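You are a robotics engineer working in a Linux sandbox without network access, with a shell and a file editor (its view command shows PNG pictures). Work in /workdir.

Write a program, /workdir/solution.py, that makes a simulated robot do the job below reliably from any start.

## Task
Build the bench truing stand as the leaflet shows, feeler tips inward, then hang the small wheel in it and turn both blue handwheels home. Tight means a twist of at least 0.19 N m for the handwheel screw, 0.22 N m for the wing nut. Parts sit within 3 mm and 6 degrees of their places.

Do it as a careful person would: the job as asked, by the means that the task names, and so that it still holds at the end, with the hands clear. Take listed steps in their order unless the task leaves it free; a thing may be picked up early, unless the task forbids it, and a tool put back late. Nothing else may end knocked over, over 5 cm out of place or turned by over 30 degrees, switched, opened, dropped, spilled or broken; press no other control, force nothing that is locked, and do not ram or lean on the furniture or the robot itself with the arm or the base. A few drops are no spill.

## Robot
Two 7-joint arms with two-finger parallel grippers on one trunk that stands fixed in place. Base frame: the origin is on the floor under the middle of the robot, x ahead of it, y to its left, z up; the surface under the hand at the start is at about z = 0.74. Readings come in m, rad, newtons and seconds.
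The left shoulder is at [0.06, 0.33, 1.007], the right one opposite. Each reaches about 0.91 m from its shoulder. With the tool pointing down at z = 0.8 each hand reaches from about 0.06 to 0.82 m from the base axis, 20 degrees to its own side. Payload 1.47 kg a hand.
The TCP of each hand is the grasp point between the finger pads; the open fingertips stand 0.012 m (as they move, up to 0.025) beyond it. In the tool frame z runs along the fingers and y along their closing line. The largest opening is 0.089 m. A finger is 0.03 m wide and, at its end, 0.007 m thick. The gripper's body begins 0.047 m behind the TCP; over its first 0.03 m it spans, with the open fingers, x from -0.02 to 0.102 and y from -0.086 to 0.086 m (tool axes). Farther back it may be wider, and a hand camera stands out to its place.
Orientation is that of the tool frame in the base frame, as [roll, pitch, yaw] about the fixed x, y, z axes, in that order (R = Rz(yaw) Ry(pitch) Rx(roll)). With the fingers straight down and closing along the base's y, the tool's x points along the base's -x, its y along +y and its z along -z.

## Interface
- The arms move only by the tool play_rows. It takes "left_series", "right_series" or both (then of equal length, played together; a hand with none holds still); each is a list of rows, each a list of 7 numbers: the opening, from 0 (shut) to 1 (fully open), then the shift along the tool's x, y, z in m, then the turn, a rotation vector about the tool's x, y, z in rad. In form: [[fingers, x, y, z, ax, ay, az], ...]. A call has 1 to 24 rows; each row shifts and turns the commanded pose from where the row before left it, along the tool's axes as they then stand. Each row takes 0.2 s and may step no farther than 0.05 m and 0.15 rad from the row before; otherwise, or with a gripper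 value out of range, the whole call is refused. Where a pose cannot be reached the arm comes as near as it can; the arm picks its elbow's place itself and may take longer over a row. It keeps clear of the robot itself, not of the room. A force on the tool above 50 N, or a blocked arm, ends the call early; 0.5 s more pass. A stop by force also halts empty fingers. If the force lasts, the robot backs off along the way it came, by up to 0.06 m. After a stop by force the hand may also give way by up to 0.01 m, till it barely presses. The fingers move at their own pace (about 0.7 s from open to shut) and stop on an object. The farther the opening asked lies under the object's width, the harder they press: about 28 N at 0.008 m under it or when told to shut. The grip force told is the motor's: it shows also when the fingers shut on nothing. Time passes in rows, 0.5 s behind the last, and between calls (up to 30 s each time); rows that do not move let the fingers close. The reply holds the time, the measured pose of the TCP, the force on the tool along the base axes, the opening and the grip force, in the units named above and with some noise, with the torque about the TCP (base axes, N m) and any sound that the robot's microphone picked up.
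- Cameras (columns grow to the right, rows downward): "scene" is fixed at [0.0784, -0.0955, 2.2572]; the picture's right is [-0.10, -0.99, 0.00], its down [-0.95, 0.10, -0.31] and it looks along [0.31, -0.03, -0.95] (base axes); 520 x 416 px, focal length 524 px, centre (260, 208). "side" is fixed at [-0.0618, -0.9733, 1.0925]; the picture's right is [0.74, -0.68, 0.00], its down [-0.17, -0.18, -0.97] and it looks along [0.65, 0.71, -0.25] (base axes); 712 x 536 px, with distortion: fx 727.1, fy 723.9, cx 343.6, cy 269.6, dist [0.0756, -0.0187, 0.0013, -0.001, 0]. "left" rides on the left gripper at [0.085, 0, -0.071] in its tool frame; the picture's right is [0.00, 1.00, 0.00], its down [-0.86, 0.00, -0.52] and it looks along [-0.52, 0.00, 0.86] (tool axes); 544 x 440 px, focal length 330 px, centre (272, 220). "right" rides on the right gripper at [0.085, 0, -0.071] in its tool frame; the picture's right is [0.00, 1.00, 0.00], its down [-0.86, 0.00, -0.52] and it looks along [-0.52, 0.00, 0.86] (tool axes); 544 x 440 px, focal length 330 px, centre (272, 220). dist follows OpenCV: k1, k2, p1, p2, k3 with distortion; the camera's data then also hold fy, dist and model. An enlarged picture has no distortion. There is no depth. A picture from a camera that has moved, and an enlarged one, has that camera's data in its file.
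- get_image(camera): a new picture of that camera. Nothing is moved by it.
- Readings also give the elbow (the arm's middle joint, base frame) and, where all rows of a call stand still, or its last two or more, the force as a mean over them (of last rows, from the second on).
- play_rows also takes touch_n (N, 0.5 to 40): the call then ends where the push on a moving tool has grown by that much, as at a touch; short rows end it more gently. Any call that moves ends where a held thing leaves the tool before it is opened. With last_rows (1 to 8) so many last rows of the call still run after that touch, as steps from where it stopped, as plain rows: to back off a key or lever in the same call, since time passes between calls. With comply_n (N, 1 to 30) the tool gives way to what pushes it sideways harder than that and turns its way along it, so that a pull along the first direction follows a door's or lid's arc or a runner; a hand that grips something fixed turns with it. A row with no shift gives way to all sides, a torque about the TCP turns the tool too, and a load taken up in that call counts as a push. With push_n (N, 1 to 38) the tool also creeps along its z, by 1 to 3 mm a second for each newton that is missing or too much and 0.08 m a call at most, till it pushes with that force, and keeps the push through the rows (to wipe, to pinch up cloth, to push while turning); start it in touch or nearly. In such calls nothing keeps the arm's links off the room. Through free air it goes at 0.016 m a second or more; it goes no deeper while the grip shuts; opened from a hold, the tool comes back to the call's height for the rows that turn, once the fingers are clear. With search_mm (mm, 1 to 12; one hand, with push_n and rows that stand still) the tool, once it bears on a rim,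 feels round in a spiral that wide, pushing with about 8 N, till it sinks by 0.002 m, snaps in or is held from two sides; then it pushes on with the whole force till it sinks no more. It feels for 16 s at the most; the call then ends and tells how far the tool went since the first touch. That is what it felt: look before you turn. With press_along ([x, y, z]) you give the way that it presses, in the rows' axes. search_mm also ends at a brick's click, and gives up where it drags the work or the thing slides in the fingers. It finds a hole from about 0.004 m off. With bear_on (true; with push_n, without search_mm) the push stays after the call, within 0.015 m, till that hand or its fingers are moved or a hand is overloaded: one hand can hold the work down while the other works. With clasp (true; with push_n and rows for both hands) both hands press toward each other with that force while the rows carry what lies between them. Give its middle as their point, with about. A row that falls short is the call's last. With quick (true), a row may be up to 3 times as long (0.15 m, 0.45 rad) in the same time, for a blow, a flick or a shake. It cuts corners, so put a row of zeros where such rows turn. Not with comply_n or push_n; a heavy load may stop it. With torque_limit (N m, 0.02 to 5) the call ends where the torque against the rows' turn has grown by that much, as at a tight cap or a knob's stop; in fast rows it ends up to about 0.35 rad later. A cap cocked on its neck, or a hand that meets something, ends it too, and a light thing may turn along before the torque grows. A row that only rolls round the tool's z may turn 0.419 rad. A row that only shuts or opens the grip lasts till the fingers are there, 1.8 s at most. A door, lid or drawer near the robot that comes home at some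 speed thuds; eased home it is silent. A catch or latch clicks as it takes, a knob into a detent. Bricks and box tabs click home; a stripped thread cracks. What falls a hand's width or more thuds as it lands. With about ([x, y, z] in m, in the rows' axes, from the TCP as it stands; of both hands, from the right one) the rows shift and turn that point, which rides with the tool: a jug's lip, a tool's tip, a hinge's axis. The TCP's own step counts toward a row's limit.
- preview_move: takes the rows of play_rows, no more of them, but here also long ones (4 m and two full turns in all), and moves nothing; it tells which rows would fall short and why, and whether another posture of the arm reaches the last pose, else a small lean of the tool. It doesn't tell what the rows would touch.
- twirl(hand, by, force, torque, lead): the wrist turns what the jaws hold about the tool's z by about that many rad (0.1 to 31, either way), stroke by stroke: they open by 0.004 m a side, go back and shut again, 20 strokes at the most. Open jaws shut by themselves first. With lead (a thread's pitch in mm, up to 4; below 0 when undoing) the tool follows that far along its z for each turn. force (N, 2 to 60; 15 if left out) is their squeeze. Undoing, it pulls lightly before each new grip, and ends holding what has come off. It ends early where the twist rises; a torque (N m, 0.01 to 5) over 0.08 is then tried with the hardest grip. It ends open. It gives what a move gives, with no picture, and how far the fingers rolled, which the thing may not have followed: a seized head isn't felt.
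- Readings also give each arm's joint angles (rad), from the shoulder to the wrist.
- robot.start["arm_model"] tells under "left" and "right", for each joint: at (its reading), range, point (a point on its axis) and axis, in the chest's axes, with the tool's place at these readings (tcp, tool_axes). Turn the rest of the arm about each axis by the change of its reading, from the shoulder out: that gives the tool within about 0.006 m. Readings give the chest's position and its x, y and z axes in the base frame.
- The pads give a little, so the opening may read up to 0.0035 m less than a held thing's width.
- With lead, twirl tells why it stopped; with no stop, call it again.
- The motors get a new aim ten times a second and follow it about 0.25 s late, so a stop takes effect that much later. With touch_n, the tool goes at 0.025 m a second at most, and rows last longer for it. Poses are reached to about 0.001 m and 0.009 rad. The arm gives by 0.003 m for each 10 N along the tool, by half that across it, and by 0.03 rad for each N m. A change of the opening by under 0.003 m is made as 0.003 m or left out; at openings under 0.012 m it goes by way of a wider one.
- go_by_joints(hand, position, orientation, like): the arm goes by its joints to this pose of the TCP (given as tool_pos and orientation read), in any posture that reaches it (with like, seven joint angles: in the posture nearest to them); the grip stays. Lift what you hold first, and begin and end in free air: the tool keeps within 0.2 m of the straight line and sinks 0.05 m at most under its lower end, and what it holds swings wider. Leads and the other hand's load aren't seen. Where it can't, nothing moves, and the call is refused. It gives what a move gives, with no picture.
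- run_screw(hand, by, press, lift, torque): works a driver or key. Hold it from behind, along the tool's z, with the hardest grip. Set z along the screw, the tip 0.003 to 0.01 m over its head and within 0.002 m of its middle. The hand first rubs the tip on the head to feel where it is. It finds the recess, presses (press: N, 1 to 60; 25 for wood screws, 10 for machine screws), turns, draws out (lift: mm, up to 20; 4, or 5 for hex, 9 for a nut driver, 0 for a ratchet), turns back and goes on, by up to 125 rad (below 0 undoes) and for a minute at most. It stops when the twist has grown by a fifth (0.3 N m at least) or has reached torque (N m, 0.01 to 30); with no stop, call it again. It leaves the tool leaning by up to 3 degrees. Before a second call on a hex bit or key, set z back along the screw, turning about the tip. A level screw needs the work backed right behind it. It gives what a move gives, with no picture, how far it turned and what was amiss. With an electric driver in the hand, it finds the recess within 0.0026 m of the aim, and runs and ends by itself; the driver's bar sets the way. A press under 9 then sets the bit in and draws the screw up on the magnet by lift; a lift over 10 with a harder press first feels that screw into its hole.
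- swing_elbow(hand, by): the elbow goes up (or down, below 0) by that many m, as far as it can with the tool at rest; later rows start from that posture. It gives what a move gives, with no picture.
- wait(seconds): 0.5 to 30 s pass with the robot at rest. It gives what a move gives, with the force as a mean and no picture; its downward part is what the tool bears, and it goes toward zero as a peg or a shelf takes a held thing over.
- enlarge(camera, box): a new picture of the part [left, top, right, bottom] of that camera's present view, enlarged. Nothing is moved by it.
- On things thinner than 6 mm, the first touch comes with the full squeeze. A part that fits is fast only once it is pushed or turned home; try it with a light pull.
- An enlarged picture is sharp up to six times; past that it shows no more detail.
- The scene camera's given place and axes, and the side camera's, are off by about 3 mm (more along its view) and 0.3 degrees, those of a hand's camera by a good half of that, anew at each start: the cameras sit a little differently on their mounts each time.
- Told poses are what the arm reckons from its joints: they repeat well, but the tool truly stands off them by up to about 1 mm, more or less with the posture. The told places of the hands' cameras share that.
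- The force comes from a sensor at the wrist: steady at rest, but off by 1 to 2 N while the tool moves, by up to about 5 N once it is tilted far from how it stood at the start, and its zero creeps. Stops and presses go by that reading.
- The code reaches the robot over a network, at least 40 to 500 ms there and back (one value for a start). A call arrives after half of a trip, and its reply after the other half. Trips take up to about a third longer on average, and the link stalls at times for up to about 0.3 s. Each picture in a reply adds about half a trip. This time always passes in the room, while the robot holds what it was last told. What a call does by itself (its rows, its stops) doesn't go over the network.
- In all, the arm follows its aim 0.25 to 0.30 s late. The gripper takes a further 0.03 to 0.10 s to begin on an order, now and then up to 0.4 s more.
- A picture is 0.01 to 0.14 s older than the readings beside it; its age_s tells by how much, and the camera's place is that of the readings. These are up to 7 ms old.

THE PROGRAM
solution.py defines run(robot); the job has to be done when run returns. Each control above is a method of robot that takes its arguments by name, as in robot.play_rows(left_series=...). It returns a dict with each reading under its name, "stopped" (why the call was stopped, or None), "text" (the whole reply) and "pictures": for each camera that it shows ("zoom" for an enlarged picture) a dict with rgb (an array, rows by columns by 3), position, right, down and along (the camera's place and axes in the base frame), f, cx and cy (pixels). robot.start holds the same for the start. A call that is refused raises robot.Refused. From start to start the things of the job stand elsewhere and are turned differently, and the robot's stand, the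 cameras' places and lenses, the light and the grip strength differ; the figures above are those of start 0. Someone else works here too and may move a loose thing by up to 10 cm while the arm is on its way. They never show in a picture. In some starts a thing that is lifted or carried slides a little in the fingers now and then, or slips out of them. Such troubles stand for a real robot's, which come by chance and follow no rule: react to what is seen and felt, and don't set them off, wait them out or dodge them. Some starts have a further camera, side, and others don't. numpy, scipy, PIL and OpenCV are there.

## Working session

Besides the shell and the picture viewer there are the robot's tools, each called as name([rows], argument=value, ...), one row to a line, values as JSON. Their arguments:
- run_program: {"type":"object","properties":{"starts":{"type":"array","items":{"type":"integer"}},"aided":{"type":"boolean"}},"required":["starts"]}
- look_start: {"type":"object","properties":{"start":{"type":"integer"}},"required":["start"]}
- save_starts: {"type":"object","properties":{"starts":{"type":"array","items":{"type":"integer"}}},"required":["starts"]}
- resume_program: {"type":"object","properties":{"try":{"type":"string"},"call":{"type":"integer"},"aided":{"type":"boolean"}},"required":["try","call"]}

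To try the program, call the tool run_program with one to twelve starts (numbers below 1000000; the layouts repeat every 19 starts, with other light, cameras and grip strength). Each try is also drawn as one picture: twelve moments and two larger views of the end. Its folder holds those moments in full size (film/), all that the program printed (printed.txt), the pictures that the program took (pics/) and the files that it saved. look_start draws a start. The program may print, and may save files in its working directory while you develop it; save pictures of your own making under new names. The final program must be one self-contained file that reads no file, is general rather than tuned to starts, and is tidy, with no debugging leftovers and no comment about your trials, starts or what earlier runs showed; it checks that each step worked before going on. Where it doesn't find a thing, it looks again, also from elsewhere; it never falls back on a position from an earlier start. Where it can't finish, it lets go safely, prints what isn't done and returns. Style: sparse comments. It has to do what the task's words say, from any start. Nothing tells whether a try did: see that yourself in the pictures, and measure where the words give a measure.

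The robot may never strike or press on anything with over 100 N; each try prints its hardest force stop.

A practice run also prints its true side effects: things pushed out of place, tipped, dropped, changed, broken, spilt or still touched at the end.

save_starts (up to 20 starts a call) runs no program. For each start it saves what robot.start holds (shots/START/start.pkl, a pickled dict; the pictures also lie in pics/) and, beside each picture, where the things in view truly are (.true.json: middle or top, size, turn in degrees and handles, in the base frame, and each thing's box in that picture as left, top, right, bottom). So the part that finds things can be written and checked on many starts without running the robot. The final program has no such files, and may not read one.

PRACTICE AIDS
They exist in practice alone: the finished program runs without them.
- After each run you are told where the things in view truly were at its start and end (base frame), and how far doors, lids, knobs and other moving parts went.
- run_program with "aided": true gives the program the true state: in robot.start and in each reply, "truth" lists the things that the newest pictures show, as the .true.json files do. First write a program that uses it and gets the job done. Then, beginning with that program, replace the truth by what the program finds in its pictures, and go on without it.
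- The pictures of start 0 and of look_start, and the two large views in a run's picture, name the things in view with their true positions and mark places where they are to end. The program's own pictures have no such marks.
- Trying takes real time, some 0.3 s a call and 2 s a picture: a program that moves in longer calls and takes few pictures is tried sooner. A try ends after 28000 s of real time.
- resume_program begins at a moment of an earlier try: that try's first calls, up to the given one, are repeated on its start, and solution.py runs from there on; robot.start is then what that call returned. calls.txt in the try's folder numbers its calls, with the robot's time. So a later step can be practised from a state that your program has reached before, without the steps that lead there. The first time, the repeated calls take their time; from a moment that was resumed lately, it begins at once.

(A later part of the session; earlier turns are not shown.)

```bash
cd /workdir && cat src/a_head.py src/b_shape.py src/c_hand.py src/c_parts.py
```

```text
"""Builds the bench truing stand, hangs the wheel in it and turns the handwheels home.

Lengths are in mm and poses are 4x4 matrices in the base frame; only the robot's own calls use metres.
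"""
import itertools
from collections import Counter, deque, namedtuple
from contextlib import suppress
from functools import partial

import cv2
import numpy as np
from scipy import fft
from scipy.sparse.csgraph import dijkstra
from scipy.spatial.transform import Rotation

TABLE = 740.0
X, Y, Z = np.eye(3)
PI = np.pi
rad = np.radians
dice = np.random.default_rng(1)


class Trouble(Exception):
    """A step did not work."""


class Refusal(Trouble):
    """The robot will not make a move."""


class Slipped(Trouble):
    """A held thing has left the fingers."""


class Bumped(Trouble):
    """The arm has met something that was not known to be there."""

    def __init__(self, side, boxes):
        super().__init__(f'the {side} arm has met something on its way')
        self.boxes = list(boxes)


class Stuck(Trouble):
    """A held thing does not come off the stand again."""


# ---------------------------------------------------------------- poses

def unit(v):
    v = np.asarray(v, float)
    return v / max(np.linalg.norm(v), 1e-9)


def norm(v):
    return float(np.linalg.norm(v))


def pose(p=(0, 0, 0), R=None):
    T = np.eye(4)
    T[:3, 3] = p
    if R is not None:
        T[:3, :3] = R
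    return T


def shift(x=0.0, y=0.0, z=0.0):
    return pose((x, y, z))


def turn(axis, angle=1.0):
    return pose(R=Rotation.from_rotvec(np.asarray(axis, float) * angle).as_matrix())


def level(x, y, z, yaw):
    return shift(x, y, z) @ turn(Z, yaw)


def frame(p, z, x):
    z = unit(z)
    x = unit(np.asarray(x) - z * np.dot(x, z))
    return pose(p, np.column_stack([x, np.cross(z, x), z]))


def inv(T):
    return pose(-T[:3, :3].T @ T[:3, 3], T[:3, :3].T)


def apply(T, P):
    return np.asarray(P, float) @ T[:3, :3].T + T[:3, 3]


def rotvec(R):
    return Rotation.from_matrix(R[:3, :3]).as_rotvec()


def yaw_of(v):
    return float(np.arctan2(v[1], v[0]))


def heading(yaw):
    return np.array([np.cos(yaw), np.sin(yaw), 0.0])


def wrap(a, period=2 * PI):
    return (a + period / 2) % period - period / 2


def angle(a, b):
    return float(np.arccos(np.clip(np.dot(unit(a), unit(b)), -1, 1)))


def moved(T, d):
    return pose(T[:3, 3] + d, T[:3, :3])


def turned(T, rv, point):
    return pose(point) @ turn(rv) @ pose(-np.asarray(point)) @ T


def scatter(shifts, turns, count=4000):
    """Random motions, small and large, with at most these spreads along and about the axes."""
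    T, size = np.tile(np.eye(4), (count, 1, 1)), dice.uniform(0, 1, (2, count, 1))
    T[:, :3, :3] = Rotation.from_rotvec(size[0] * dice.normal(0, turns, (count, 3))).as_matrix()
    T[:, :3, 3] = size[1] * dice.normal(0, shifts, (count, 3))
    return T


def apart(A, B):
    return norm(A[:3, 3] - B[:3, 3]), norm(rotvec(A[:3, :3].T @ B[:3, :3]))


# ---------------------------------------------------------------- shapes

ALONG_X = frame((0, 0, 0), X, Y)
ALONG_Y = frame((0, 0, 0), -Y, X)


class Piece:
    """A convex solid and its edges: rows of start, end, the two faces' normals, and 'only as outline'."""

    def __init__(self, corners, planes, edges, colour, hull=None):
        self.corners, self.planes, self.edges, self.colour, self.hull = corners, planes, edges, colour, hull


def block(x0, x1, y0, y1, z0, z1):
    """A box, as the matrix that maps the cube from -1 to 1 onto it."""
    return pose(((x0 + x1) / 2, (y0 + y1) / 2, (z0 + z1) / 2), np.diag([x1 - x0, y1 - y0, z1 - z0]) / 2)


def bottom(boxes):
    return np.min(boxes[:, 2, 3] - np.abs(boxes[:, 2, :3]).sum(1))


def peaks(boxes):
    return boxes[:, 2, 3] + np.abs(boxes[:, 2, :3]).sum(1)


def room(moving, fixed, cap=40.0):
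    """For each of the moving boxes about the least distance from the fixed ones; below 0 where they overlap."""
    A, B = (np.ascontiguousarray(M.reshape(-1, 4, 4)[:, :3].transpose(1, 2, 0), np.float32) for M in (moving, fixed))
    least, near = np.full(A.shape[2], cap, np.float32), True
    for a, b in zip(A, B):
        near = near & (np.abs(a[3, :, None] - b[3]) - np.abs(b[:3]).sum(0) < cap + np.abs(a[:3]).sum(0)[:, None])
    i, j = np.nonzero(near)
    A, B = A[..., i], B[..., j]
    a, b = np.linalg.norm(A[:, :3], axis=0), np.linalg.norm(B[:, :3], axis=0)
    R = np.einsum('kin,kjn->ijn', A[:, :3] / a, B[:, :3] / b)
    t, S = np.einsum('kin,kn->in', A[:, :3] / a, B[:, 3] - A[:, 3]), np.abs(R)
    faces = np.maximum(np.abs(t) - a - (S * b).sum(1), np.abs((R * t[:, None]).sum(0)) - b - (S * a[:, None]).sum(0))
    p, q, a, t = [1, 2, 0], [2, 0, 1], a[:, None], t[:, None]
    edges = np.abs(t[q] * R[p] - t[p] * R[q]) - a[p] * S[q] - a[q] * S[p] - b[p] * S[:, q] - b[q] * S[:, p]
    edges = np.where(S < 0.999, edges / np.sqrt(np.maximum(1 - S * S, 1e-3)), -1e3)
    np.minimum.at(least, i, np.maximum(faces.max(0), edges.max((0, 1))))
    return least.reshape(moving.shape[:-2])


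def prism(outline, z0, z1, colour, T=None, taper=1.0, upper=None, smooth=False, drawn=True):
    T = np.eye(4) if T is None else T
    outline = np.asarray(outline, float)
    n, middle, after = len(outline), outline.mean(0), np.roll(outline, -1, 0)
    upper = middle + (outline - middle) * taper if upper is None else np.asarray(upper, float)
    if np.sum(outline[:, 0] * after[:, 1] - outline[:, 1] * after[:, 0]) < 0:
        outline, upper = outline[::-1], upper[::-1]
    low, top = apply(T, np.c_[outline, np.full(n, z0)]), apply(T, np.c_[upper, np.full(n, z1)])
    low2, top2 = np.roll(low, -1, 0), np.roll(top, -1, 0)
    sides = np.cross(low2 - low, top - low)
    sides /= np.linalg.norm(sides, axis=1)[:, None]
    up = np.tile(T[:3, 2], (n, 1))
    normals, on = np.vstack([sides, -up[0], up[0]]), np.vstack([low, low[0], top[0]])
    edges = np.vstack([np.c_[low, low2, sides, -up, np.zeros(n)], np.c_[top, top2, sides, up, np.zeros(n)],
                       np.c_[low, top, sides, np.roll(sides, 1, 0), np.full(n, smooth)]])
    (x0, y0), (x1, y1) = outline.min(0), outline.max(0)
    return Piece(np.vstack([low, top]), np.c_[normals, np.sum(normals * on, 1)], edges[:3 * n * drawn], colour,
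                 T @ block(x0, x1, y0, y1, z0, z1))


def oblong(x0, x1, y0, y1):
    return [(x0, y0), (x1, y0), (x1, y1), (x0, y1)]


def box(x0, x1, y0, y1, z0, z1, colour, **more):
    return prism(oblong(x0, x1, y0, y1), z0, z1, colour, **more)


def circle(r, n, x=0.0, y=0.0, phase=0.0):
    a = phase + np.arange(n) * 2 * PI / n
    return np.c_[x + r * np.cos(a), y + r * np.sin(a)]


def rod(r, z0, z1, colour, x=0.0, y=0.0, n=20, **more):
    return prism(circle(r * (1 + 3.3 / n ** 2), n, x, y), z0, z1, colour, smooth=True, **more)


def mark(outline, z, colour, T=None, facing=1):
    """The rim of a hole in a flat face."""
    T = np.eye(4) if T is None else T
    a = apply(T, np.c_[outline, np.full(len(outline), z)])
    up = np.tile(facing * T[:3, 2], (len(a), 1))
    return Piece(a[:0], None, np.c_[a, np.roll(a, -1, 0), up, up, np.zeros(len(a))], colour)


def hoop(r0, r1, half, colour, n=36):
    pieces, a = [], np.arange(n + 1) * 2 * PI / n
    grow = 1 + 3.3 / n ** 2
    for i in range(n):
        u, v = np.array([np.cos(a[i:i + 2]), np.sin(a[i:i + 2])]).T * grow
        piece = prism([r0 * u, r1 * u, r1 * v, r0 * v], -half, half, colour)
        piece.edges = piece.edges[[1, 3, 5, 7]]
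        pieces.append(piece)
    return pieces


class Shape:
    """A thing made of convex pieces, with points along its edges."""

    def __init__(self, pieces, step=4.0):
        self.solids = [p for p in pieces if p.planes is not None]
        self.planes = np.vstack([p.planes for p in self.solids])
        self.starts = np.cumsum([0] + [len(p.planes) for p in self.solids[:-1]])
        self.corners = np.vstack([p.corners for p in self.solids])
        self.middle = (self.corners.min(0) + self.corners.max(0)) / 2
        self.radius = np.linalg.norm(self.corners - self.middle, axis=1).max()
        self.colour = pieces[0].colour
        main = np.vstack([p.corners for p in self.solids if p.colour == self.colour])
        self.core = (main.min(0) + main.max(0)) / 2
        edges = np.vstack([p.edges for p in pieces])
        colours = np.concatenate([[p.colour] * len(p.edges) for p in pieces])
        length = np.linalg.norm(edges[:, 3:6] - edges[:, :3], axis=1)
        count = np.maximum(1, np.round(length / step)).astype(int)
        self.index = np.repeat(np.arange(len(edges)), count)
        self.share = np.concatenate([(np.arange(k) + 0.5) / k for k in count])
        e = edges[self.index]
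        P, n1, n2 = e[:, :3] + self.share[:, None] * (e[:, 3:6] - e[:, :3]), e[:, 6:9], e[:, 9:12]
        sharp = np.sum(n1 * n2, 1) < 0.5
        beyond = self.depth(P + 0.4 * (n1 + n2)) < 0
        seam = (self.depth(P + 0.4 * n1 - 0.15 * n2) < 0) | (self.depth(P + 0.4 * n2 - 0.15 * n1) < 0)
        keep = ~(sharp & seam & ~beyond) & (self.depth(P) > -0.3)
        self.index, self.share, e = self.index[keep], self.share[keep], e[keep]
        self.points, self.n1, self.n2, self.smooth = P[keep], n1[keep], n2[keep], e[:, 12] > 0
        self.rim = np.sum(self.n1 * self.n2, 1) > 0.9999
        self.tangents = (e[:, 3:6] - e[:, :3]) / length[self.index, None]
        self.weights = np.minimum(1.0, (length / count)[self.index] / step)
        self.colours = colours[self.index]

    def depth(self, P):
        """About the distance of each point from the surface; below 0 inside."""
        d = P @ self.planes[:, :3].T - self.planes[:, 3]
        return np.maximum.reduceat(d, self.starts, axis=1).min(1)

    def hides(self, eye, P):
        ray = P - eye
        t = np.clip(ray @ (self.middle - eye) / np.sum(ray * ray, 1), 0, 1)
        near = np.linalg.norm(eye + t[:, None] * ray - self.middle, axis=1) < self.radius
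        hidden = np.zeros(len(P), bool)
        if near.any():
            rate = (ray[near] @ self.planes[:, :3].T).astype(np.float32)
            t = (self.planes[:, 3] - self.planes[:, :3] @ eye).astype(np.float32) / np.where(rate == 0, 1e-9, rate)
            enter = np.maximum.reduceat(np.where(rate < 0, t, 0), self.starts, axis=1)
            leave = np.minimum.reduceat(np.where(rate >= 0, t, 1), self.starts, axis=1)
            hidden[near] = (enter < leave).any(1)
        return hidden

# ---------------------------------------------------------------- the hand

WIDEST = 88.8
MOUNT = frame((85, 0, -71), (-0.518, 0, 0.8553), Y)
FINGER = Shape([box(-14.6, 14.6, 0, 2.24, -46, -3.5, 'black'),
                box(-14.6, 14.6, 0, 2.24, -3.5, -1.6, 'black', upper=oblong(-12.7, 12.7, 0, 2.24)),
                box(-15.26, 15.26, 2.24, 8.47, -47, -2.3, 'black', upper=oblong(-15.26, 15.26, 2.24, 6.88)),
                box(-15.26, 15.26, 2.24, 6.88, -2.3, 0, 'black', upper=oblong(-13, 13, 2.24, 6.88)),
                box(-7.1, 7.1, 2.24, 14.15, -47, -11.4, 'black'),
                box(-17, 17, -1, 30, -80, -46, 'black', drawn=False)], 2.0)
FINGER_ROOM = Shape([box(-17, 17, -1, 9.5, -50, 1, 'black'), box(-9, 9, 0, 16, -50, -9, 'black'),
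                     box(-18, 18, -1, 50, -85, -46, 'black')], 50)


def tip(gap):
    """How far the fingertips stand beyond the TCP."""
    return np.sqrt(55 ** 2 - (gap / 2 - 8.935) ** 2) - 30.04


def fingers(gap, shape=FINGER):
    return [(shape, turn(Z, a) @ shift(0, gap / 2, tip(gap))) for a in (0, PI)]


def hand_hull(gap):
    """Boxes round the hand; the first four are the fingers, the others carry a margin."""
    t, a, knuckle = tip(gap), gap / 2, 54 + 0.45 * gap - 0.0009 * gap ** 2
    pair = [block(-15.3, 15.3, a, a + 7.5, t - 47, t), block(-7, 7, a, a + 14, t - 47, t - 11)]
    return np.array([*pair, *(turn(Z, PI) @ pair),
                     block(-16, 16, -a - 25, a + 25, -60, t - 47), block(-12, 12, -knuckle, knuckle, -90, t - 55),
                     block(-27, 27, -52, 52, -120, -45), block(-38, 38, -48, 48, -180, -100),
                     block(-57, 0, -18, 18, -118, -78), block(-41, 41, -41, 41, -292, -180),
                     MOUNT @ block(-15, 15, -15, 15, -27, 3), block(30, 88, -8, 8, -127, -84)])
# ---------------------------------------------------------------- the parts

class Kind:
    """A sort of thing: its shape, how it can lie, which turns leave it alike, and how it can be held."""

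    def __init__(self, name, pieces, step, ups=(Z,), stored=None, parks=(), twins=(np.eye(4),), grips=(), centre=None,
                 hull=None, lift=48.0, sway=0.0, hangs=False, thread=None, phases=(np.eye(4),), seen=0.36):
        self.name, self.shape, self.twins, self.seen = name, Shape(pieces, step), np.array(twins), seen
        self.stored, self.lift, self.sway, self.round = stored, lift, sway, len(twins) > 2
        self.hangs, self.thread, self.phases = hangs, thread, phases
        self.hull = np.array([p.hull for p in self.shape.solids] if hull is None else hull)
        self.centre = self.shape.middle if centre is None else np.array(centre, float)
        self.rests, self.parks = [self.resting(up) for up in ups], [self.resting(up) for up in parks]
        if stored:
            self.rests.insert(0, moved(self.resting(stored[0]), stored[1] * Z))
        self.grips = [g for g in grips if room(g.pose @ hand_hull(g.width + g.slack), self.hull).min() > 0 or self.round]

    def nearest(self, T, U):
        """That twin of the pose T which is turned most like U."""
        twins = T @ self.twins
        T = twins[np.argmax(np.sum(twins[:, :3, :3] * U[:3, :3], (1, 2)))]
        R = T[:3, :3].T @ U[:3, :3]
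        return T @ turn(Z, np.arctan2(R[1, 0] - R[0, 1], R[0, 0] + R[1, 1])) if self.round else T

    def plain(self, T):
        """The pose, without the roll of a thing that lies on its side and is free to roll."""
        if self.round and abs(T[2, 2]) < 0.97:
            return frame(T[:3, 3], T[:3, 2], Z)
        return frame(T[:3, 3], T[:3, 2], T[:3, 0] * (1, 1, 0)) if self.sway and abs(T[2, 1]) > 0.7 else T

    def rolled(self, T):
        return bool(self.sway) and apart(T, self.plain(T))[1] > 0.12

    def alike(self, T, U, off, twist):
        core = pose(self.shape.core)
        return np.all(np.less(apart(self.nearest(T, U) @ core, U @ core), (off, twist)))

    def resting(self, up):
        """Its pose on the plane z = 0, with that direction of its own upward."""
        T = inv(frame(self.shape.core, up, X if abs(unit(up)[0]) < 0.7 else Z))
        return moved(T, -apply(T, self.shape.corners)[:, 2].min() * Z)


class Grip:
    """The tool's pose in the frame of a thing. Only one that `mounts` it suits its place on the stand."""

    def __init__(self, at, width, depth, cost, mounts, slack, cornered=False):
        self.pose, self.width, self.depth, self.cost, self.mounts, self.slack = at, width, depth, cost, mounts, slack
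        self.cornered = cornered


# `twist` is aimed for, `strokes` count in steps of ten degrees, the open hand draws back by `clear` between strokes,
# and a thing that is not yet on its thread may tilt about its point at `pivot`.
Thread = namedtuple('Thread', 'lead travel twist strokes clear pivot')


def grips(point, closing, down, width, depth, pitches=(0,), leans=(0,), cost=0.0, mounts=True, slack=14.0, edge=None):
    """Grips whose fingertips reach `depth` past the point.

    With `edge`, the point lies that far off the pads' middle, and it is their lowest corner that reaches so deep.
    """
    out = []
    for pitch, lean, y in itertools.product(rad(pitches), rad(leans), (closing, -closing)):
        z = apply(turn(closing, pitch), down)
        at = frame(point, z, np.cross(y, z)) @ turn(X, lean)
        aside, reach = 0.0, depth
        if edge is not None:
            aside = -edge * (np.sign(np.dot(at[:3, 0], down)) if pitch else np.dot(y, closing))
            reach = (depth - (15.3 - edge) * abs(np.sin(pitch))) / np.cos(pitch)
        at = at @ shift(aside, 0, reach - tip(width))
        out.append(Grip(at, width, depth, cost + 4 * abs(lean), mounts, slack, edge is not None))
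    return out


def tilted(a, b, degrees):
    return a * np.cos(rad(degrees)) + b * np.sin(rad(degrees))


def spins(n):
    return [turn(Z, 2 * PI * k / n) for k in range(n)]


STUDS = ((-150, 60), (150, 60), (0, -80))
POSTS = [(x, y, 46) for x, y in STUDS] + [(x, y, 37) for x, y in ((-105, 60), (105, 60), (0, -40))]
PLATE, FOOT = 26.0, 32.0

BASE = Kind('base', [
    box(-180, 180, 30, 90, 20, 25.3, 'green'), box(-25, 25, -100, 30, 20, 25.3, 'green'),
    box(-50, 50, -15, 15, 20, 25.3, 'green'), box(-189.5, 189.5, -109.5, 109.5, 0, 20, 'wood'),
    *(rod(2.8, 25.3, top, 'steel', x, y, 6, drawn=False) for x, y, top in POSTS)], 8)
POST_SHAPES = [(Shape([rod(4, 25.3, top - 2, 'steel', n=16), rod(4, top - 2, top, 'steel', n=16, taper=0.75)], 1.0),
                shift(x, y)) for x, y, top in POSTS]

LEAN = shift(0, 0, 1) @ turn(Y, rad(31))
LEAFLET = Kind('leaflet', [box(0, 2, -210, 210, 0, 308, 'paper', T=LEAN)], 15, seen=0.25,
               hull=[LEAN @ block(-3, 5, -212, 212, 0, 311), LEAN @ block(0, 90, -140, 140, 0, 311),
                     block(60, 190, -140, 140, 0, 100), block(0, 190, -212, 212, 0, 4)])

CUPS, PEGS = [(-82.5, y) for y in (-28, 28)], [(x, y) for x in (-25, 30, 85) for y in (-28, 28)]
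TRAY = Kind('tray', [
    box(-110, 110, -57.5, 57.5, 0, 10, 'wood'), *(rod(11, 10, 28, 'wood', x, y, 8, drawn=False) for x, y in CUPS),
    *(rod(3.5, 10, 21, 'wood', x, y, 6, drawn=False) for x, y in PEGS)], 8)

CRADLE = Kind('cradle', [box(-30, 62, -30, 30, 0, 4, 'wood'), box(10, 57, -21, 21, 4, 36, 'wood')], 8)

CHOCK = Kind('chock', [box(-51, 51, -76, 76, 0, 10, 'wood'), box(-27, 27, -70, 70, 10, 43, 'wood')], 8)

UPRIGHT = Kind('upright', [
    box(-88, 22, -20, 20, 0, 5.7, 'green'), box(-73.6, -68.5, -12.9, 12.9, 5.7, 137.5, 'green'),
    prism(circle(14.4, 6, 0, 150), -80, -62.4, 'green', ALONG_X), box(-103, -97.2, -17.8, 17.8, 118, 145.4, 'green'),
    box(-102.9, -73.6, -12.7, 12.7, 112, 118, 'green'),
    *(box(-103, -97.2, s * 4.6, s * 17.8, 145.4, 151.8, 'green') for s in (1, -1)),
    *(box(-103, -97.2, s * 4.6, s * 17.8, 151.8, 165.7, 'green', upper=oblong(-99.3, -97.1, s * 14, s * 18))
      for s in (1, -1)),
    *(mark(circle(4.55, 12, x), 5.7, 'green') for x in (0, -45)),
    mark(circle(7.1, 16, 0, 150), -62.4, 'green', ALONG_X)], 4,
    ups=(Z, Y, -Y, tilted(X, Z, 7), tilted(-X, -Z, 27)), parks=(Z,), centre=(-62, 0, 75), lift=63.0,
    grips=grips((-82.7, 0, 145), X, -Z, 40.6, 24, (0, -15, 15))
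    + grips((-82.7, 0, 145), X, -Z, 40.6, 17, (-30, 30, -45, 45, -60, 60), cost=0.5)
    + grips((-82.7, 0, 145), X, -Z, 40.6, 9, (-45, 45, -60, 60, -75, 75, -90, 90), cost=3)
    + grips((-71, 0, 85), Y, -Z, 25.8, 10, (-110, -90, -70, -55, 55, 70, 90, 110), cost=1, mounts=False))

BAR = Kind('gauge bar', [
    box(-13.9, 13.9, -16, 68, 0, 5.2, 'black'), box(-45.9, 45.9, 68, 91.6, 0, 5.2, 'black'),
    *(box(x - 9.6, x + 9.6, 70.4, 89.6, 5.2, 21.3, 'black') for x in (-35, 35)),
    *(mark(circle(7.6, 4, x, 80, PI / 4), 21.3, 'black') for x in (-35, 35)),
    *(mark(circle(4.65, 12, 0, y), 5.2, 'black') for y in (0, 40))], 3,
    ups=(Z, tilted(-Z, Y, 10), tilted(-Y, -Z, 7)), parks=(Z, tilted(-Y, -Z, 7)), centre=(0, 58, 5),
    grips=grips((0, 22, 5), X, -Z, 28, 4.2) + grips((0, 50, 5), X, -Z, 28, 4.2, cost=2)
    + sum((grips((x, 80, 17), X, -Z, 20, 4, (0, -15, 15, -25, 25), cost=4) for x in (-35, 35)), [])
    + grips((0, 42, 2.6), X, -Z, 28, 2.2, (35, 45), cost=6, mounts=False, edge=14)
    + grips((0, 35, 2.6), X, Z, 28, 8, (-15, -30, -45), cost=4, mounts=False, edge=8))

WASHER = Kind('washer', [rod(11.75, 0.6, 1.8, 'steel', n=28), rod(11, 0, 0.6, 'steel', n=8, drawn=False),
                         mark(circle(4.8, 16), 1.8, 'steel')], 2,
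              stored=(Z, 18), twins=spins(24), hull=[block(-12, 12, -12, 12, 0, 2)], seen=0.5,
              grips=grips((0, 0, 1), Y, -Z, 24, 4, slack=12)
              + grips((0, 0, 1), Y, -Z, 24, 5.5, (10, 20), cost=0.5, slack=12, edge=7)
              + grips((0, 0, 1), Y, -Z, 24, 5.5, (30, 40), cost=1, slack=12, edge=12)
              + [g for g in grips((0, 0, 1), Y, -Z, 24, 0.4, (30, 40), cost=4, slack=8, edge=15.3) if g.pose[2, 0] > 0])

WING = np.array([(7, 2.5), (12, 4.2), (19.8, 14.1), (18.9, 20.7), (13.1, 21.65), (6.1, 11)])
NUT = Kind('wing nut', [
    rod(7.8, 0, 11, 'brass'), mark(circle(4.7, 12), 0, 'brass', facing=-1), mark(circle(4.7, 12), 11, 'brass'),
    *(prism(WING * (s, 1), -1.57, 1.57, 'brass', ALONG_Y) for s in (1, -1))], 1.5,
    ups=(Y, tilted(Y, X, 15), tilted(Y, -X, 15), Z, tilted(Y, -Z, 32)), parks=(Z, Y), seen=0.27,
    hull=[block(-7.8, 7.8, -7.8, 7.8, 0, 11), *(spins(2) @ turn(Y, rad(38)) @ block(-3, 7, -1.6, 1.6, 6.3, 28))],
    twins=spins(2), centre=(0, 0, 8), sway=0.42, thread=Thread(1.25, 10.8, 0.33, (18,), 11, 0),
    grips=grips((0, 0, 17), Y, -Z, 3.1, 3.5, slack=11)
    + grips((0, 0, 21), X, -Y, 39.6, 6.9, mounts=False, slack=11)
    + grips((0, 0, 21), X, -Y, 39.4, 6.9, leans=(-5, 5, -10, 10, -15, 15), cost=0.5, mounts=False, slack=11)
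    + grips((0, 0, 17.4), X, -Y, 39.6, 6.9, (0, -10, 10, -20, 20, -30, 30), cost=1, mounts=False, slack=8, edge=9)
    + grips((0, 0, 10.8), Z, -Y, 21.6, 6.9, leans=(0, -7, 7, -15, 15), cost=1, mounts=False, slack=9)
    + grips((0, 0, 5.5), Z, -Y, 11, -3, leans=(0, -10, 10), cost=7, mounts=False, slack=8)
    + sum((grips((s * 3.9, 0, 11.9), tilted(s * X, Z, 38), -Y, 34.4, 6.9, (0, -10, 10, -20, 20, -30, 30), cost=2,
                 mounts=False, slack=9, edge=6) for s in (1, -1)), [])
    + grips((0, 0, 17.4), X, tilted(-Y, Z, 32), 39.6, 2.7, cost=3, mounts=False, slack=11)
    + grips((0, 0, 17.4), X, tilted(-Y, Z, 32), 39.6, 2.7, (-25, 25), cost=6, mounts=False, slack=9, edge=14)
    + grips((0, 0, 17.4), X, -Z, 39.6, 10, (0, -25, 25), cost=4, mounts=False, slack=10))

FEELER = Kind('feeler', [
    box(-4.8, 4.8, -4.8, 4.8, 0, 69.6, 'red'), rod(3, 4.8, 14, 'steel', 0, 61, 10, T=ALONG_X),
    rod(3, 14, 18.5, 'steel', 0, 61, 10, T=ALONG_X, taper=0.3)], 2.5,
    ups=(Z, Y, -Y, X, tilted(-X, Z, 12)), parks=(Z,), centre=(0, 0, 35), lift=60.0,
    grips=[g for g in grips((0, 0, 60), Y, -Z, 10, 18, (0, -20, 20, -35, 35, -50, 50))
           if angle((g.pose @ MOUNT)[:3, 3] - 60 * Z, Z) > 0.4]
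    + [g for closing, down in ((X, Y), (X, -Y), (Y, X), (Y, -X))
       for g in grips((0, 0, 40), closing, down, 10, 4.2, (-25, 25, -40, 40), cost=3, mounts=False, slack=10, edge=11)
       if g.pose[2, 2] < 0])

LOBES = circle(1, 42) * (26.4 + 1.58 * np.cos(np.arange(42) * PI / 3))[:, None]
SCREW = Kind('handwheel', [
    prism(LOBES, -7, 7, 'blue', smooth=True), rod(8.9, 7, 9.2, 'blue', n=12), rod(6.6, 9.2, 47.5, 'any', n=16),
    rod(6.33, 47.5, 62, 'any', n=16), mark(circle(20, 24), -7, 'blue', facing=-1)], 3,
    ups=(tilted(X, -Z, 20), Z), stored=(X, 5.7), twins=spins(14), centre=(0, 0, 18), lift=57.0,
    thread=Thread(1.75, 5.2, 0.3, (30, 26, 22, 18, 13, 9), 0, 43), phases=spins(49)[:7],
    grips=grips((0, 0, 0), Y, Z, 54, 8) + grips((0, 0, 0), Y, Z, 54, 15, (25, 35, 50, 70, 90))
    + grips((0, 0, 0), Y, -Z, 54, 6.3, (30, 45), cost=3, mounts=False, edge=10))

WHEEL = Kind('wheel', [
    *hoop(101.8, 107, 12.7, 'black'), *hoop(98.7, 102.5, 7.8, 'black'), rod(11, -26, 26, 'any', n=12),
    *(rod(14.5, z, z + 8.6, 'any', n=12) for z in (26, -34.6)), rod(7.5, -45.3, 45.3, 'any', n=8),
    rod(3.8, -57.7, 57.7, 'any', n=8)], 8,
    ups=(tilted(Z, X, 24),), stored=(X, 10.5), twins=[a @ b for a in spins(18) for b in (np.eye(4), turn(X, PI))],
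    hull=[*(T @ block(-104, 104, -28, 28, -13, 13) for T in spins(12)[:6]), block(-21, 21, -21, 21, -35, 35),
          block(-8, 8, -8, 8, -58, 58)], lift=65.0, hangs=True,
    grips=grips((102, 0, 0), Z, -X, 25.4, 24, (0, -20, 20, -40, 40)))

SPOT = Kind('spot', [rod(1, -1, 0, 'any', n=4)], 5, twins=spins(12),
            grips=grips((0, 0, 0), Y, -Z, 0, 0, slack=0) + grips((0, 0, 0), Y, -Z, 0, 0, (20, 40, 60), slack=0, edge=15.3))

KIT = {BASE: 1, LEAFLET: 1, TRAY: 1, UPRIGHT: 2, BAR: 1, WASHER: 3, NUT: 3, FEELER: 2, WHEEL: 1, SCREW: 2}
HOLDERS = {SCREW: CRADLE, WHEEL: CHOCK}


class Site:
    """A place on the base. The thing goes in against `axis` and first meets its mate `entry` before its seat.

    It is pushed up to `beyond` past the seat, may stop `short` of it, and falls by `drop` when it is let go. The camera
    watches `span` round the thing's point `focus`; once it is mounted, the share `seen` of its outline has to show
    within `play` of the seat.
    """

    def __init__(self, kind, seat, entry, focus, span, axis=Z, beyond=3.5, short=None, drop=0.0, seen=0.3, play=4.0):
        self.kind, self.seat, self.entry, self.focus, self.span, self.axis = kind, seat, entry, focus, span, axis
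        self.beyond, self.short, self.drop, self.seen, self.play = beyond, short or 0.4 * entry, drop, seen, play
        self.thing, self.done = None, False


def sites():
    """In the leaflet's order."""
    sides = level(-150, 60, PLATE, PI), level(150, 60, PLATE, 0)
    return [*(Site(UPRIGHT, T, 20, (-25, 0, -10), 65, seen=0.12) for T in sides),
            Site(BAR, shift(0, -80, PLATE), 20, (0, 30, -10), 70),
            *(Site(WASHER, shift(x, y, FOOT + 5), 9, (0, 0, -10), 40, beyond=1.5, short=1.5, drop=5, seen=0.4, play=2.5)
              for x, y in STUDS),
            *(Site(NUT, shift(x, y, 44.5), 0, (0, 0, -5), 40, drop=3, play=7) for x, y in STUDS),
            *(Site(FEELER, level(x, 0, FOOT, yaw), 16, (0, 0, 15), 55) for x, yaw in ((-35, 0), (35, PI))),
            Site(WHEEL, frame((0, 60, PLATE + 150), X, Z), 22, (0, 0, 0), 95),
            *(Site(SCREW, T @ frame((-28.3, 0, 150), -X, Z), 28, (0, 0, 50), 55, T[:3, 0], 1.5, 4.5, play=7)
              for T in sides)]
```

```bash
cd /workdir && cat src/d_vision.py src/d_wfit.py
```

```text
# ---------------------------------------------------------------- pictures

class View:
    """A picture from a hand's camera."""

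    def __init__(self, picture, side, mount, white, gap):
        self.side, self.tool, self.mount, self.gap = side, camera_of(picture) @ inv(MOUNT), mount, gap
        self.f, self.centre = float(picture['f']), np.array([picture['cx'], picture['cy']], float)
        self.image = cv2.GaussianBlur(np.asarray(picture['rgb'], np.float32), (0, 0), 0.6) / np.float32(white)
        self.size = np.array(self.image.shape[1::-1])
        self.maps = {}

    @property
    def pose(self):
        return self.tool @ self.mount

    @property
    def blocks(self):
        return [(shape, self.tool @ at) for shape, at in fingers(self.gap, FINGER_ROOM)]

    @property
    def eye(self):
        return self.pose[:3, 3]

    def project(self, P):
        Q = (np.asarray(P, float) - self.eye) @ self.pose[:3, :3]
        return self.centre + self.f * Q[..., :2] / np.maximum(Q[..., 2:], 1.0)

    def scale(self, p):
        return self.f / max(np.dot(p - self.eye, self.pose[:3, 2]), 20.0)

    def on_plane(self, uv, z):
        uv = np.asarray(uv, float)
        ray = np.concatenate([(uv - self.centre) / self.f, np.ones(uv.shape[:-1] + (1,))], -1) @ self.pose[:3, :3].T
        return self.eye + ray * (z - self.eye[2]) / np.minimum(ray[..., 2:], -1e-3)

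    def inside(self, uv, margin=0):
        return np.all((uv >= margin) & (uv <= self.size - margin), axis=-1)

    def shows(self, p, margin=0):
        return np.dot(p - self.eye, self.pose[:3, 2]) > 40 and self.inside(self.project(p), margin * self.scale(p))

    def likeness(self, colour):
        if colour not in self.maps:
            self.maps[colour] = colour_map(self.image, colour)
        return self.maps[colour]


def camera_of(picture):
    axes = np.column_stack([picture['right'], picture['down'], picture['along']])
    return pose(1000 * np.asarray(picture['position']), Rotation.from_matrix(axes).as_matrix())


def sample(image, uv):
    uv = (uv - 0.5).astype(np.float32)
    return cv2.remap(image, uv[..., 0], uv[..., 1], cv2.INTER_LINEAR, borderMode=cv2.BORDER_REPLICATE)


def ramp(x, a, b):
    return np.clip((x - a) / (b - a), 0, 1)


VIVID = 'red', 'blue', 'brass'


def colour_map(image, colour):
    """How much each pixel looks like that material, from 0 to 1; the bench's grey is about 128."""
    r, g, b = np.log(np.moveaxis(image, 2, 0) + 6)
    if colour == 'green':
        return ramp(g - r, 0.06, 0.18) * ramp(g - b, -0.05, 0.05)
    if colour == 'red':
        return ramp((r - g) - np.abs(g - b), 0.2, 0.5)
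    if colour == 'blue':
        return ramp(b - r, 0.25, 0.45) * ramp(b - g, 0.0, 0.1)
    if colour == 'brass':
        return ramp((g - b) - (r - g), 0.3, 0.55) * ramp(r - g, 0.0, 0.1)
    if colour == 'wood':
        return ramp(r - b, 0.2, 0.4) * ramp(r - g, 0.6, 0.45) * ramp(r - g, 0.05, 0.12)
    if colour == 'black':
        return ramp(np.maximum(np.maximum(r, g), b), 4.65, 4.25) * ramp(np.abs(r - b), 0.6, 0.35)
    if colour == 'paper':
        return ramp(g, 4.95, 5.2) * ramp(r - b, 0.4, 0.25)
    if colour == 'steel':
        return ramp(np.abs(r - b), 0.4, 0.2) * ramp(g - r, 0.18, 0.06) * ramp(g, 3.9, 4.3)
    return np.ones_like(g)


def share_of(colour, view, points):
    uv = view.project(points)
    return float(np.mean(sample(view.likeness(colour), uv[None]) * view.inside(uv)))


def white_of(pictures):
    """The colour of the grey bench in these pictures, over 128."""
    pixels = np.vstack([cv2.blur(np.asarray(p['rgb'], np.float32), (5, 5))[::4, ::4].reshape(-1, 3) for p in pictures])
    r, g, b = np.log(pixels.T + 1)
    grey = (pixels.max(1) > 55) & (pixels.max(1) < 235) & (np.abs(g - (r + b) / 2) < 0.07) & (b - r < 0.35)
    if grey.sum() < 200:
        return np.ones(3)
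    grey &= r - b <= np.percentile((r - b)[grey], 45)
    return np.median(pixels[grey], 0) / 128


def visible_edges(shape, T, view, others):
    """The numbers of the edge points in view, and for each 0 on a crease, 1 before the thing itself, 2 on its outline."""
    eye = apply(inv(T), view.eye)
    ray = eye - shape.points
    ray /= np.linalg.norm(ray, axis=1)[:, None]
    f1, f2 = np.sum(ray * shape.n1, 1), np.sum(ray * shape.n2, 1)
    outline = f1 * f2 < 0
    crease = (np.minimum(f1, f2) > 0.1) & ~shape.smooth
    i = np.flatnonzero(outline | crease)
    i = i[view.inside(view.project(apply(T, shape.points[i])), 3)]
    out = shape.n1[i] + shape.n2[i]
    lifted = shape.points[i] + 0.5 * ray[i] + 0.15 * out / np.linalg.norm(out, axis=1)[:, None]
    shown = ~shape.hides(eye, lifted)
    i, lifted = i[shown], lifted[shown]
    for other, at in others:
        shown = ~other.hides(apply(inv(at), view.eye), apply(inv(at) @ T, lifted))
        i, lifted = i[shown], lifted[shown]
    behind = lifted - 2 * shape.radius * ray[i]
    return i, outline[i] * (2 - shape.hides(eye, behind + (lifted - shape.points[i])))


def match_edges(shape, T, view, i, outline, reach):
    """Looks across each edge for its picture: gives points, normals, offsets in pixels, strengths."""
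    P = apply(T, shape.points[i])
    uv = view.project(P)
    along = view.project(P + 0.1 * shape.tangents[i] @ T[:3, :3].T) - uv
    stretch = np.linalg.norm(along, axis=1) + 1e-9
    along /= stretch[:, None]
    normal = along[:, ::-1] * (1, -1)
    outward = view.project(P + 0.1 * (shape.n1[i] + shape.n2[i]) @ T[:3, :3].T) - uv
    normal *= np.where(np.sum(normal * outward, 1) < 0, -1, 1)[:, None]
    scale = view.scale(P.mean(0))
    sigma = max(reach * scale, 1.0)
    pitch = max(0.5, sigma / 6)
    k = int(2.2 * sigma / pitch) + 6
    steps = np.arange(-k, k + 1) * pitch
    line = uv[:, None] + steps[None, :, None] * normal[:, None]
    profile = sum(sample(view.image, line + s * along[:, None]) for s in (-1.5, 0, 1.5)) / 3
    w = max(1, int(round(1 / pitch)))
    change = np.zeros(profile.shape[:2], np.float32)
    a, b = profile[:, 2 * w:], profile[:, :-2 * w]
    change[:, w:-w] = np.linalg.norm(a - b, axis=2) / (np.linalg.norm(a + b, axis=2) / 2 + 60)
    own = np.empty_like(change)
    for colour in set(shape.colours[i]):
        rows = shape.colours[i] == colour
        own[rows] = sample(view.likeness(colour), line[rows])
    far = max(1, int(round(2 / pitch)))
    within, without = np.roll(own, far, 1), np.roll(own, -far, 1)
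    plain = (outline == 2) & ~np.isin(shape.colours[i], ('any', 'steel'))
    fits = np.where(outline[:, None], (0.15 + 0.85 * within) * (1 - 0.6 * without * plain[:, None]),
                    0.05 + 0.35 * np.maximum(within, without))
    fits[outline == 1] *= 0.7
    strength = change ** 2 / (change ** 2 + 0.05 ** 2) * fits * view.inside(line, 1)
    peak = (change >= np.roll(change, 1, 1)) & (change > np.roll(change, -1, 1))
    peak[:, :far + 1] = peak[:, -far - 1:] = False
    best = np.argmax(peak * strength * np.sqrt(change) * np.exp(-0.5 * (steps / sigma) ** 2), 1)
    best = np.clip(best, 1, len(steps) - 2)
    rows = np.arange(len(i))
    lo, mid, hi = change[rows, best - 1], change[rows, best], change[rows, best + 1]
    offset = steps[best] + pitch * np.clip(0.5 * (lo - hi) / np.minimum(lo - 2 * mid + hi, -1e-6), -1, 1)
    weight = shape.weights[i] * np.minimum(1, stretch / (0.1 * scale))
    return P, normal, offset, (peak * strength)[rows, best], weight

def pulls(shape, T, view, seen, reach):
    """Edge points, how their misses change as they move, the misses, their trust, and the outline found and due."""
    i, outline = seen
    P, normal, miss, strength, weight = match_edges(shape, T, view, i, outline, reach)
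    scale = view.scale(P.mean(0))
    Q = (P - view.eye) @ view.pose[:3, :3]
    slope = view.f / Q[:, 2:] * np.c_[normal, -np.sum(normal * Q[:, :2], 1) / Q[:, 2]] @ view.pose[:3, :3].T
    sure = strength * weight / (1 + (miss / max(0.6 * reach * scale, 0.6)) ** 2) ** 2 / max(1, 0.24 * scale) ** 2
    due = weight * (outline == 2)
    return P, slope, miss, sure, np.array([np.sum((strength * due)[np.abs(miss) < max(1.2, 0.6 * scale)]), due.sum()])


def levers(P, slope, axes):
    return np.c_[slope @ axes[:3, :3], np.cross(P - axes[:3, 3], slope) @ axes[:3, :3]]


def nudge(step):
    return pose(step[:3]) @ turn(step[3:])


def fit(parts, T, views, spread, others=(), reaches=(3, 2, 1.3, 0.9, 0.6), axes=None):
    """Moves the parts, as one body at T, till their edges lie on those of the pictures.

    `spread` tells how far it may plausibly shift along and turn about the axes of the pose `axes`.
    Gives the pose and the share of its outline that the pictures bear out.
    """
    axes = pose(apply(T @ parts[0][1], parts[0][0].middle)) if axes is None else axes
    trust, gone, seen = 1 / np.square(spread), np.zeros(6), {}
    for number, reach in enumerate(reaches):
        H, b, outline = np.diag(trust), -trust * gone, np.array([0.0, 8.0])
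        for (v, view), (k, (shape, offset)) in itertools.product(enumerate(views), enumerate(parts)):
            if number % 3 == 0:
                rest = [(s, T @ at) for s, at in parts[:k] + parts[k + 1:]]
                seen[v, k] = visible_edges(shape, T @ offset, view, [*others, *rest, *view.blocks])
            if len(seen[v, k][0]) > 3:
                P, slope, miss, sure, share = pulls(shape, T @ offset, view, seen[v, k], reach)
                J = levers(P, slope, axes)
                H, b, outline = H + J.T @ (J * sure[:, None]), b + J.T @ (sure * miss), outline + share
        step = np.linalg.solve(H, b)
        T = axes @ nudge(step) @ inv(axes) @ T
        axes, gone = moved(axes, axes[:3, :3] @ step[:3]), gone + step
    return T, outline[0] / outline[1]


def adjust(things, views, mounts):
    """Fits the cameras' seats on the hands, the level things' places and each view's stance to all pictures at once."""
    sides, seats = list(mounts), dict(mounts)
    spread = [(1.7, 1.7, 2.5, 0.005, 0.005, 0.006)] * len(sides) + [(9, 9, 0.1, 0.002, 0.002, 0.1)] * len(things)
    trust = 1 / np.square(spread + [(0.5, 0.5, 0.5, 0.001, 0.001, 0.001)] * len(views))
    gone = np.zeros(trust.shape)
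    for reach in (5, 3.5, 2.5, 1.5, 1, 0.8, 0.8):
        H, b = np.diag(trust.ravel()), -(trust * gone).ravel()
        placed = [(t.kind.shape, t.pose) for t in things]
        for v, view in enumerate(views, len(spread)):
            for k, (shape, T) in enumerate(placed + [(s, view.tool @ at) for s, at in fingers(view.gap)]):
                loose = k < len(placed)
                seen = visible_edges(shape, T, view, placed[:k] + placed[k + 1:] + view.blocks if loose else ())
                if len(seen[0]) > 3 and shape.colour != 'paper':
                    P, slope, miss, sure, _ = pulls(shape, T, view, seen, reach if loose else reach / 2.5)
                    J = np.zeros((len(P), *trust.shape))
                    J[:, sides.index(view.side)] = -levers(P, slope, view.pose)
                    if loose:
                        J[:, len(sides) + k] = levers(P, slope, pose(things[k].middle))
                        J[:, v] = -levers(P, slope, view.tool)
                    J, sure = J.reshape(len(P), -1), sure * (1 if loose else 0.2)
                    H, b = H + J.T @ (J * sure[:, None]), b + J.T @ (sure * miss)
        gone += (steps := np.linalg.solve(H, b).reshape(-1, 6))
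        seats = {side: seats[side] @ nudge(step) for side, step in zip(sides, steps)}
        for thing, step in zip(things, steps[len(sides):]):
            thing.pose = pose(thing.middle) @ nudge(step) @ pose(-thing.middle) @ thing.pose
        for view, step in zip(views, steps[len(spread):]):
            view.tool, view.mount = view.tool @ nudge(step), seats[view.side]
    return seats


def fit_kind(kind, guesses, views, spread, others, reaches, axes=None):
    """The best fit from any of the guesses; the first of them is preferred."""
    fits = [fit([(kind.shape, np.eye(4))], T, views, spread, others, reaches, axes) for T in guesses]
    return max(fits, key=lambda c: c[1] + 0.1 * (c is fits[0]))


def grain_of(image):
    """The edges of a picture, as complex numbers with twice the angle of their normals."""
    light = np.log(image + 25)
    slope = cv2.Sobel(light, cv2.CV_32F, 1, 0) + 1j * cv2.Sobel(light, cv2.CV_32F, 0, 1)
    return np.sum(slope ** 2, 2) / (np.sum(np.abs(slope) ** 2, 2) + 0.15)


def shortlist(parts, T, guesses, view, others, blur, keep):
    """Of many poses near T, some unlike ones in which the parts' edges lie best on those of the picture."""
    rows = []
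    for k, (shape, at) in enumerate(parts):
        rest = [(s, T @ offset) for s, offset in parts[:k] + parts[k + 1:]]
        i, outline = visible_edges(shape, T @ at, view, [*others, *rest, *view.blocks])
        rows += list(np.c_[apply(at, shape.points[i]), shape.tangents[i] @ at[:3, :3].T, shape.weights[i] * (1 + outline + 8 * shape.rim[i])])
    if len(rows) < 8:
        return []
    P, tangents, weight = np.split(np.array(rows[::len(rows) // 250 + 1]), (3, 6), 1)
    uv, ahead = (view.project(Q @ guesses[:, :3, :3].transpose(0, 2, 1) + guesses[:, None, :3, 3])
                 for Q in (P, P + 0.1 * tangents))
    along, blur = (ahead - uv) @ (1, 1j) + 1e-9, blur * view.scale(apply(T, P.mean(0)))
    grain = grain_of(cv2.GaussianBlur(view.image, (0, 0), 0.4 * blur))
    grain = sample(cv2.GaussianBlur(np.dstack([grain.real, grain.imag]), (0, 0), blur), uv) @ (1, 1j)
    score, best = -(np.real(grain * np.abs(along) ** 2 / along ** 2) * view.inside(uv)) @ weight[:, 0], []
    for _ in range(keep):
        best.append(score.argmax())
        score[np.linalg.norm(uv - uv[best[-1]], axis=2).mean(1) < 2.5 * blur] = -np.inf
    return list(guesses[best])


def in_phase(kind, T, views, others):
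    """The pose T, turned so that the lobes of a round thing lie as in the pictures."""
    if len(kind.phases) == 1:
        return T
    return max((fit_kind(kind, [T @ spin], views, (3, 3, 3, 0.03, 0.03, 0.03), others, (3, 2, 1.2)) + (T @ spin,)
                for spin in kind.phases), key=lambda c: c[1])[2]


def silhouette(shape, T, project, size, colour=None):
    """2 where the thing has that colour, 1 over the rest of it."""
    mask = np.zeros(size[::-1], np.uint8)
    corners = np.clip(16 * (project(apply(T, shape.corners)) - 0.5), -1e5, 1e5).astype(np.int32)
    outlines = np.split(corners, np.cumsum([len(piece.corners) for piece in shape.solids]))
    for value, k in sorted((1 + (piece.colour == colour), k) for k, piece in enumerate(shape.solids)):
        cv2.fillConvexPoly(mask, cv2.convexHull(outlines[k]), value, shift=4)
    return mask


def open_part(view, others, colour):
    """1 where the picture shows neither the fingers nor a known thing that could pass for this colour."""
    mask = np.bitwise_or(*(silhouette(shape, T, view.project, view.size) for shape, T in view.blocks))
    for shape, T in others:
        for shade in {colour, 'paper'} & set(shape.colours):
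            mask |= silhouette(shape, T, view.project, view.size, shade) // 2
    return np.float32(1 - cv2.dilate(mask, np.ones((3, 3), np.uint8)))


def coverage(shape, T, views, free, about=False):
    """The share of the thing's main colour that the pictures show where it is due, or else round about it."""
    due = (silhouette(shape, T, view.project, view.size, shape.colour) for view in views)
    due = [(cv2.dilate(d, np.ones((15, 15))) * (d == 0) > 0 if about else d == 2) * f for d, f in zip(due, free)]
    return sum(np.sum(d * view.likeness(shape.colour)) for d, view in zip(due, views)) / (sum(map(np.sum, due)) + 1)


def fill(shape, T, usual, view):
    """How much of its colour a held thing at T explains, against the area that it shows in its usual pose."""
    free = 1 - np.bitwise_or(*(silhouette(s, view.tool @ at, view.project, view.size) for s, at in fingers(view.gap)))
    due, area = ((silhouette(shape, U, view.project, view.size, shape.colour) == 2) & (free > 0) for U in (T, usual))
    return np.sum(view.likeness(shape.colour)[due] - 0.4) / (area.sum() + 200)


def borne_out(shape, T, view, marked):
    """The share of the marked edge points that the picture bears out."""
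    i, outline = visible_edges(shape, T, view, view.blocks)
    i, outline = i[marked[i]], outline[marked[i]]
    if len(i) < 4:
        return 0.0
    P, _, miss, strength, _ = match_edges(shape, T, view, i, outline, 0.8)
    return np.sum(strength * (np.abs(miss) < 0.6 * view.scale(P[0]))) / (len(i) + 4)


def tip_turned(T, view):
    """The feeler's pose T, turned about its length if the picture shows its tip on another side."""
    steel = FEELER.shape.colours == 'steel'
    return max(T @ spins(4), key=lambda U: borne_out(FEELER.shape, U, view, steel) + 0.2 * (apart(U, T)[1] < 1))


def blobs(kind, view, free, z):
    """Patches of this kind's colour: their size against the thing's, and their place if they lie at height z."""
    mask = (view.likeness(kind.shape.colour) * free > 0.5).astype(np.uint8)
    _, _, stats, middles = cv2.connectedComponentsWithStats(cv2.morphologyEx(mask, cv2.MORPH_CLOSE, np.ones((3, 3))))
    places = view.on_plane(middles[1:] + 0.5, z)
    shares = [area / (view.scale(p) * kind.shape.radius) ** 2 for area, p in zip(stats[1:, 4], places)]
    return [(share, p) for p, share in zip(places, shares) if 0.04 < share < 5]


def sweep(kind, view, free, seed, rests, span, yaws=None, keep=2):
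    """Tries each rest at each yaw within `span` of the seed, on a level plane laid into the picture."""
    shape = kind.shape
    cell = float(np.clip(shape.radius / 22, 0.7, 5))
    height = seed[2] + apply(rests[0], shape.core)[2]
    margin, reach = int(1.5 * shape.radius / cell) + 4, int(span / cell) + 1
    grid = seed[:2] + cell * np.stack(np.meshgrid(*[np.arange(-margin - reach, margin + reach + 1)] * 2), 2)
    uv = view.project(np.dstack([grid, np.full(grid.shape[:2], height)]))
    blur = max(0.4 * cell * view.scale(seed), 0.3)
    grain = grain_of(sample(cv2.GaussianBlur(view.image, (0, 0), blur), uv))
    like = sample(cv2.GaussianBlur(view.likeness(shape.colour), (0, 0), blur), uv)
    size, side = [fft.next_fast_len(len(grid), True)] * 2, 2 * margin + 1
    field = fft.rfft2(np.float32([grain.real, grain.imag, like - 0.3] * (view.inside(uv, 2) * sample(free, uv))), size)

    def project(Q):
        return (view.on_plane(view.project(Q), height)[:, :2] - seed[:2]) / cell + margin + 0.5

    found, step = [], 4.5 * cell / shape.radius
    for number, rest in enumerate(rests):
        period = 2 * PI / np.sum(kind.twins[:, :3, :3] @ rest[2, :3] @ rest[2, :3] > 0.9999)
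        for yaw in np.arange(0, period, step) if yaws is None else yaws:
            T = level(*seed, yaw) @ rest
            whole = silhouette(shape, T, project, (side, side), shape.colour).astype(np.float32)
            mask, soft = np.maximum(whole - 1, 0), cv2.GaussianBlur(np.sqrt(whole), (0, 0), 1.0)
            rim = cv2.Sobel(soft, cv2.CV_32F, 1, 0) + 1j * cv2.Sobel(soft, cv2.CV_32F, 0, 1)
            rim = rim ** 2 / (np.abs(rim) + 1e-3) / (np.abs(rim).sum() + 1)
            halo = cv2.dilate(mask, np.ones((7, 7))) - mask
            fill = mask / (mask.sum() + 1) - 0.7 * halo / (halo.sum() + 1)
            template = fft.rfft2(np.float32([rim.real, rim.imag, fill]), size)
            response = fft.irfft2(np.sum(field * template.conj(), 0), size)[:2 * reach + 1, :2 * reach + 1].copy()
            for _ in range(keep if span > 2 * shape.radius else 1):
                _, score, _, at = cv2.minMaxLoc(response)
                found.append((score - 0.01 * number, moved(T, cell * np.r_[np.array(at) - reach, 0])))
                cv2.circle(response, at, int(shape.radius / cell), -1, -1)
    best = []
    for score, T in sorted(found, key=lambda c: -c[0]):
        if len(best) < keep and not any(kind.alike(T, U, 0.5 * shape.radius, 0.5) for _, U in best):
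            best.append((score, T))
    if yaws is None:
        for k, (_, T) in enumerate(best):
            p = np.r_[apply(T, shape.core)[:2], seed[2]]
            best[k] = sweep(kind, view, free, p, [moved(T, -p)], 6 * cell, step * np.linspace(-0.9, 0.9, 7), 1)[0]
    return best
```

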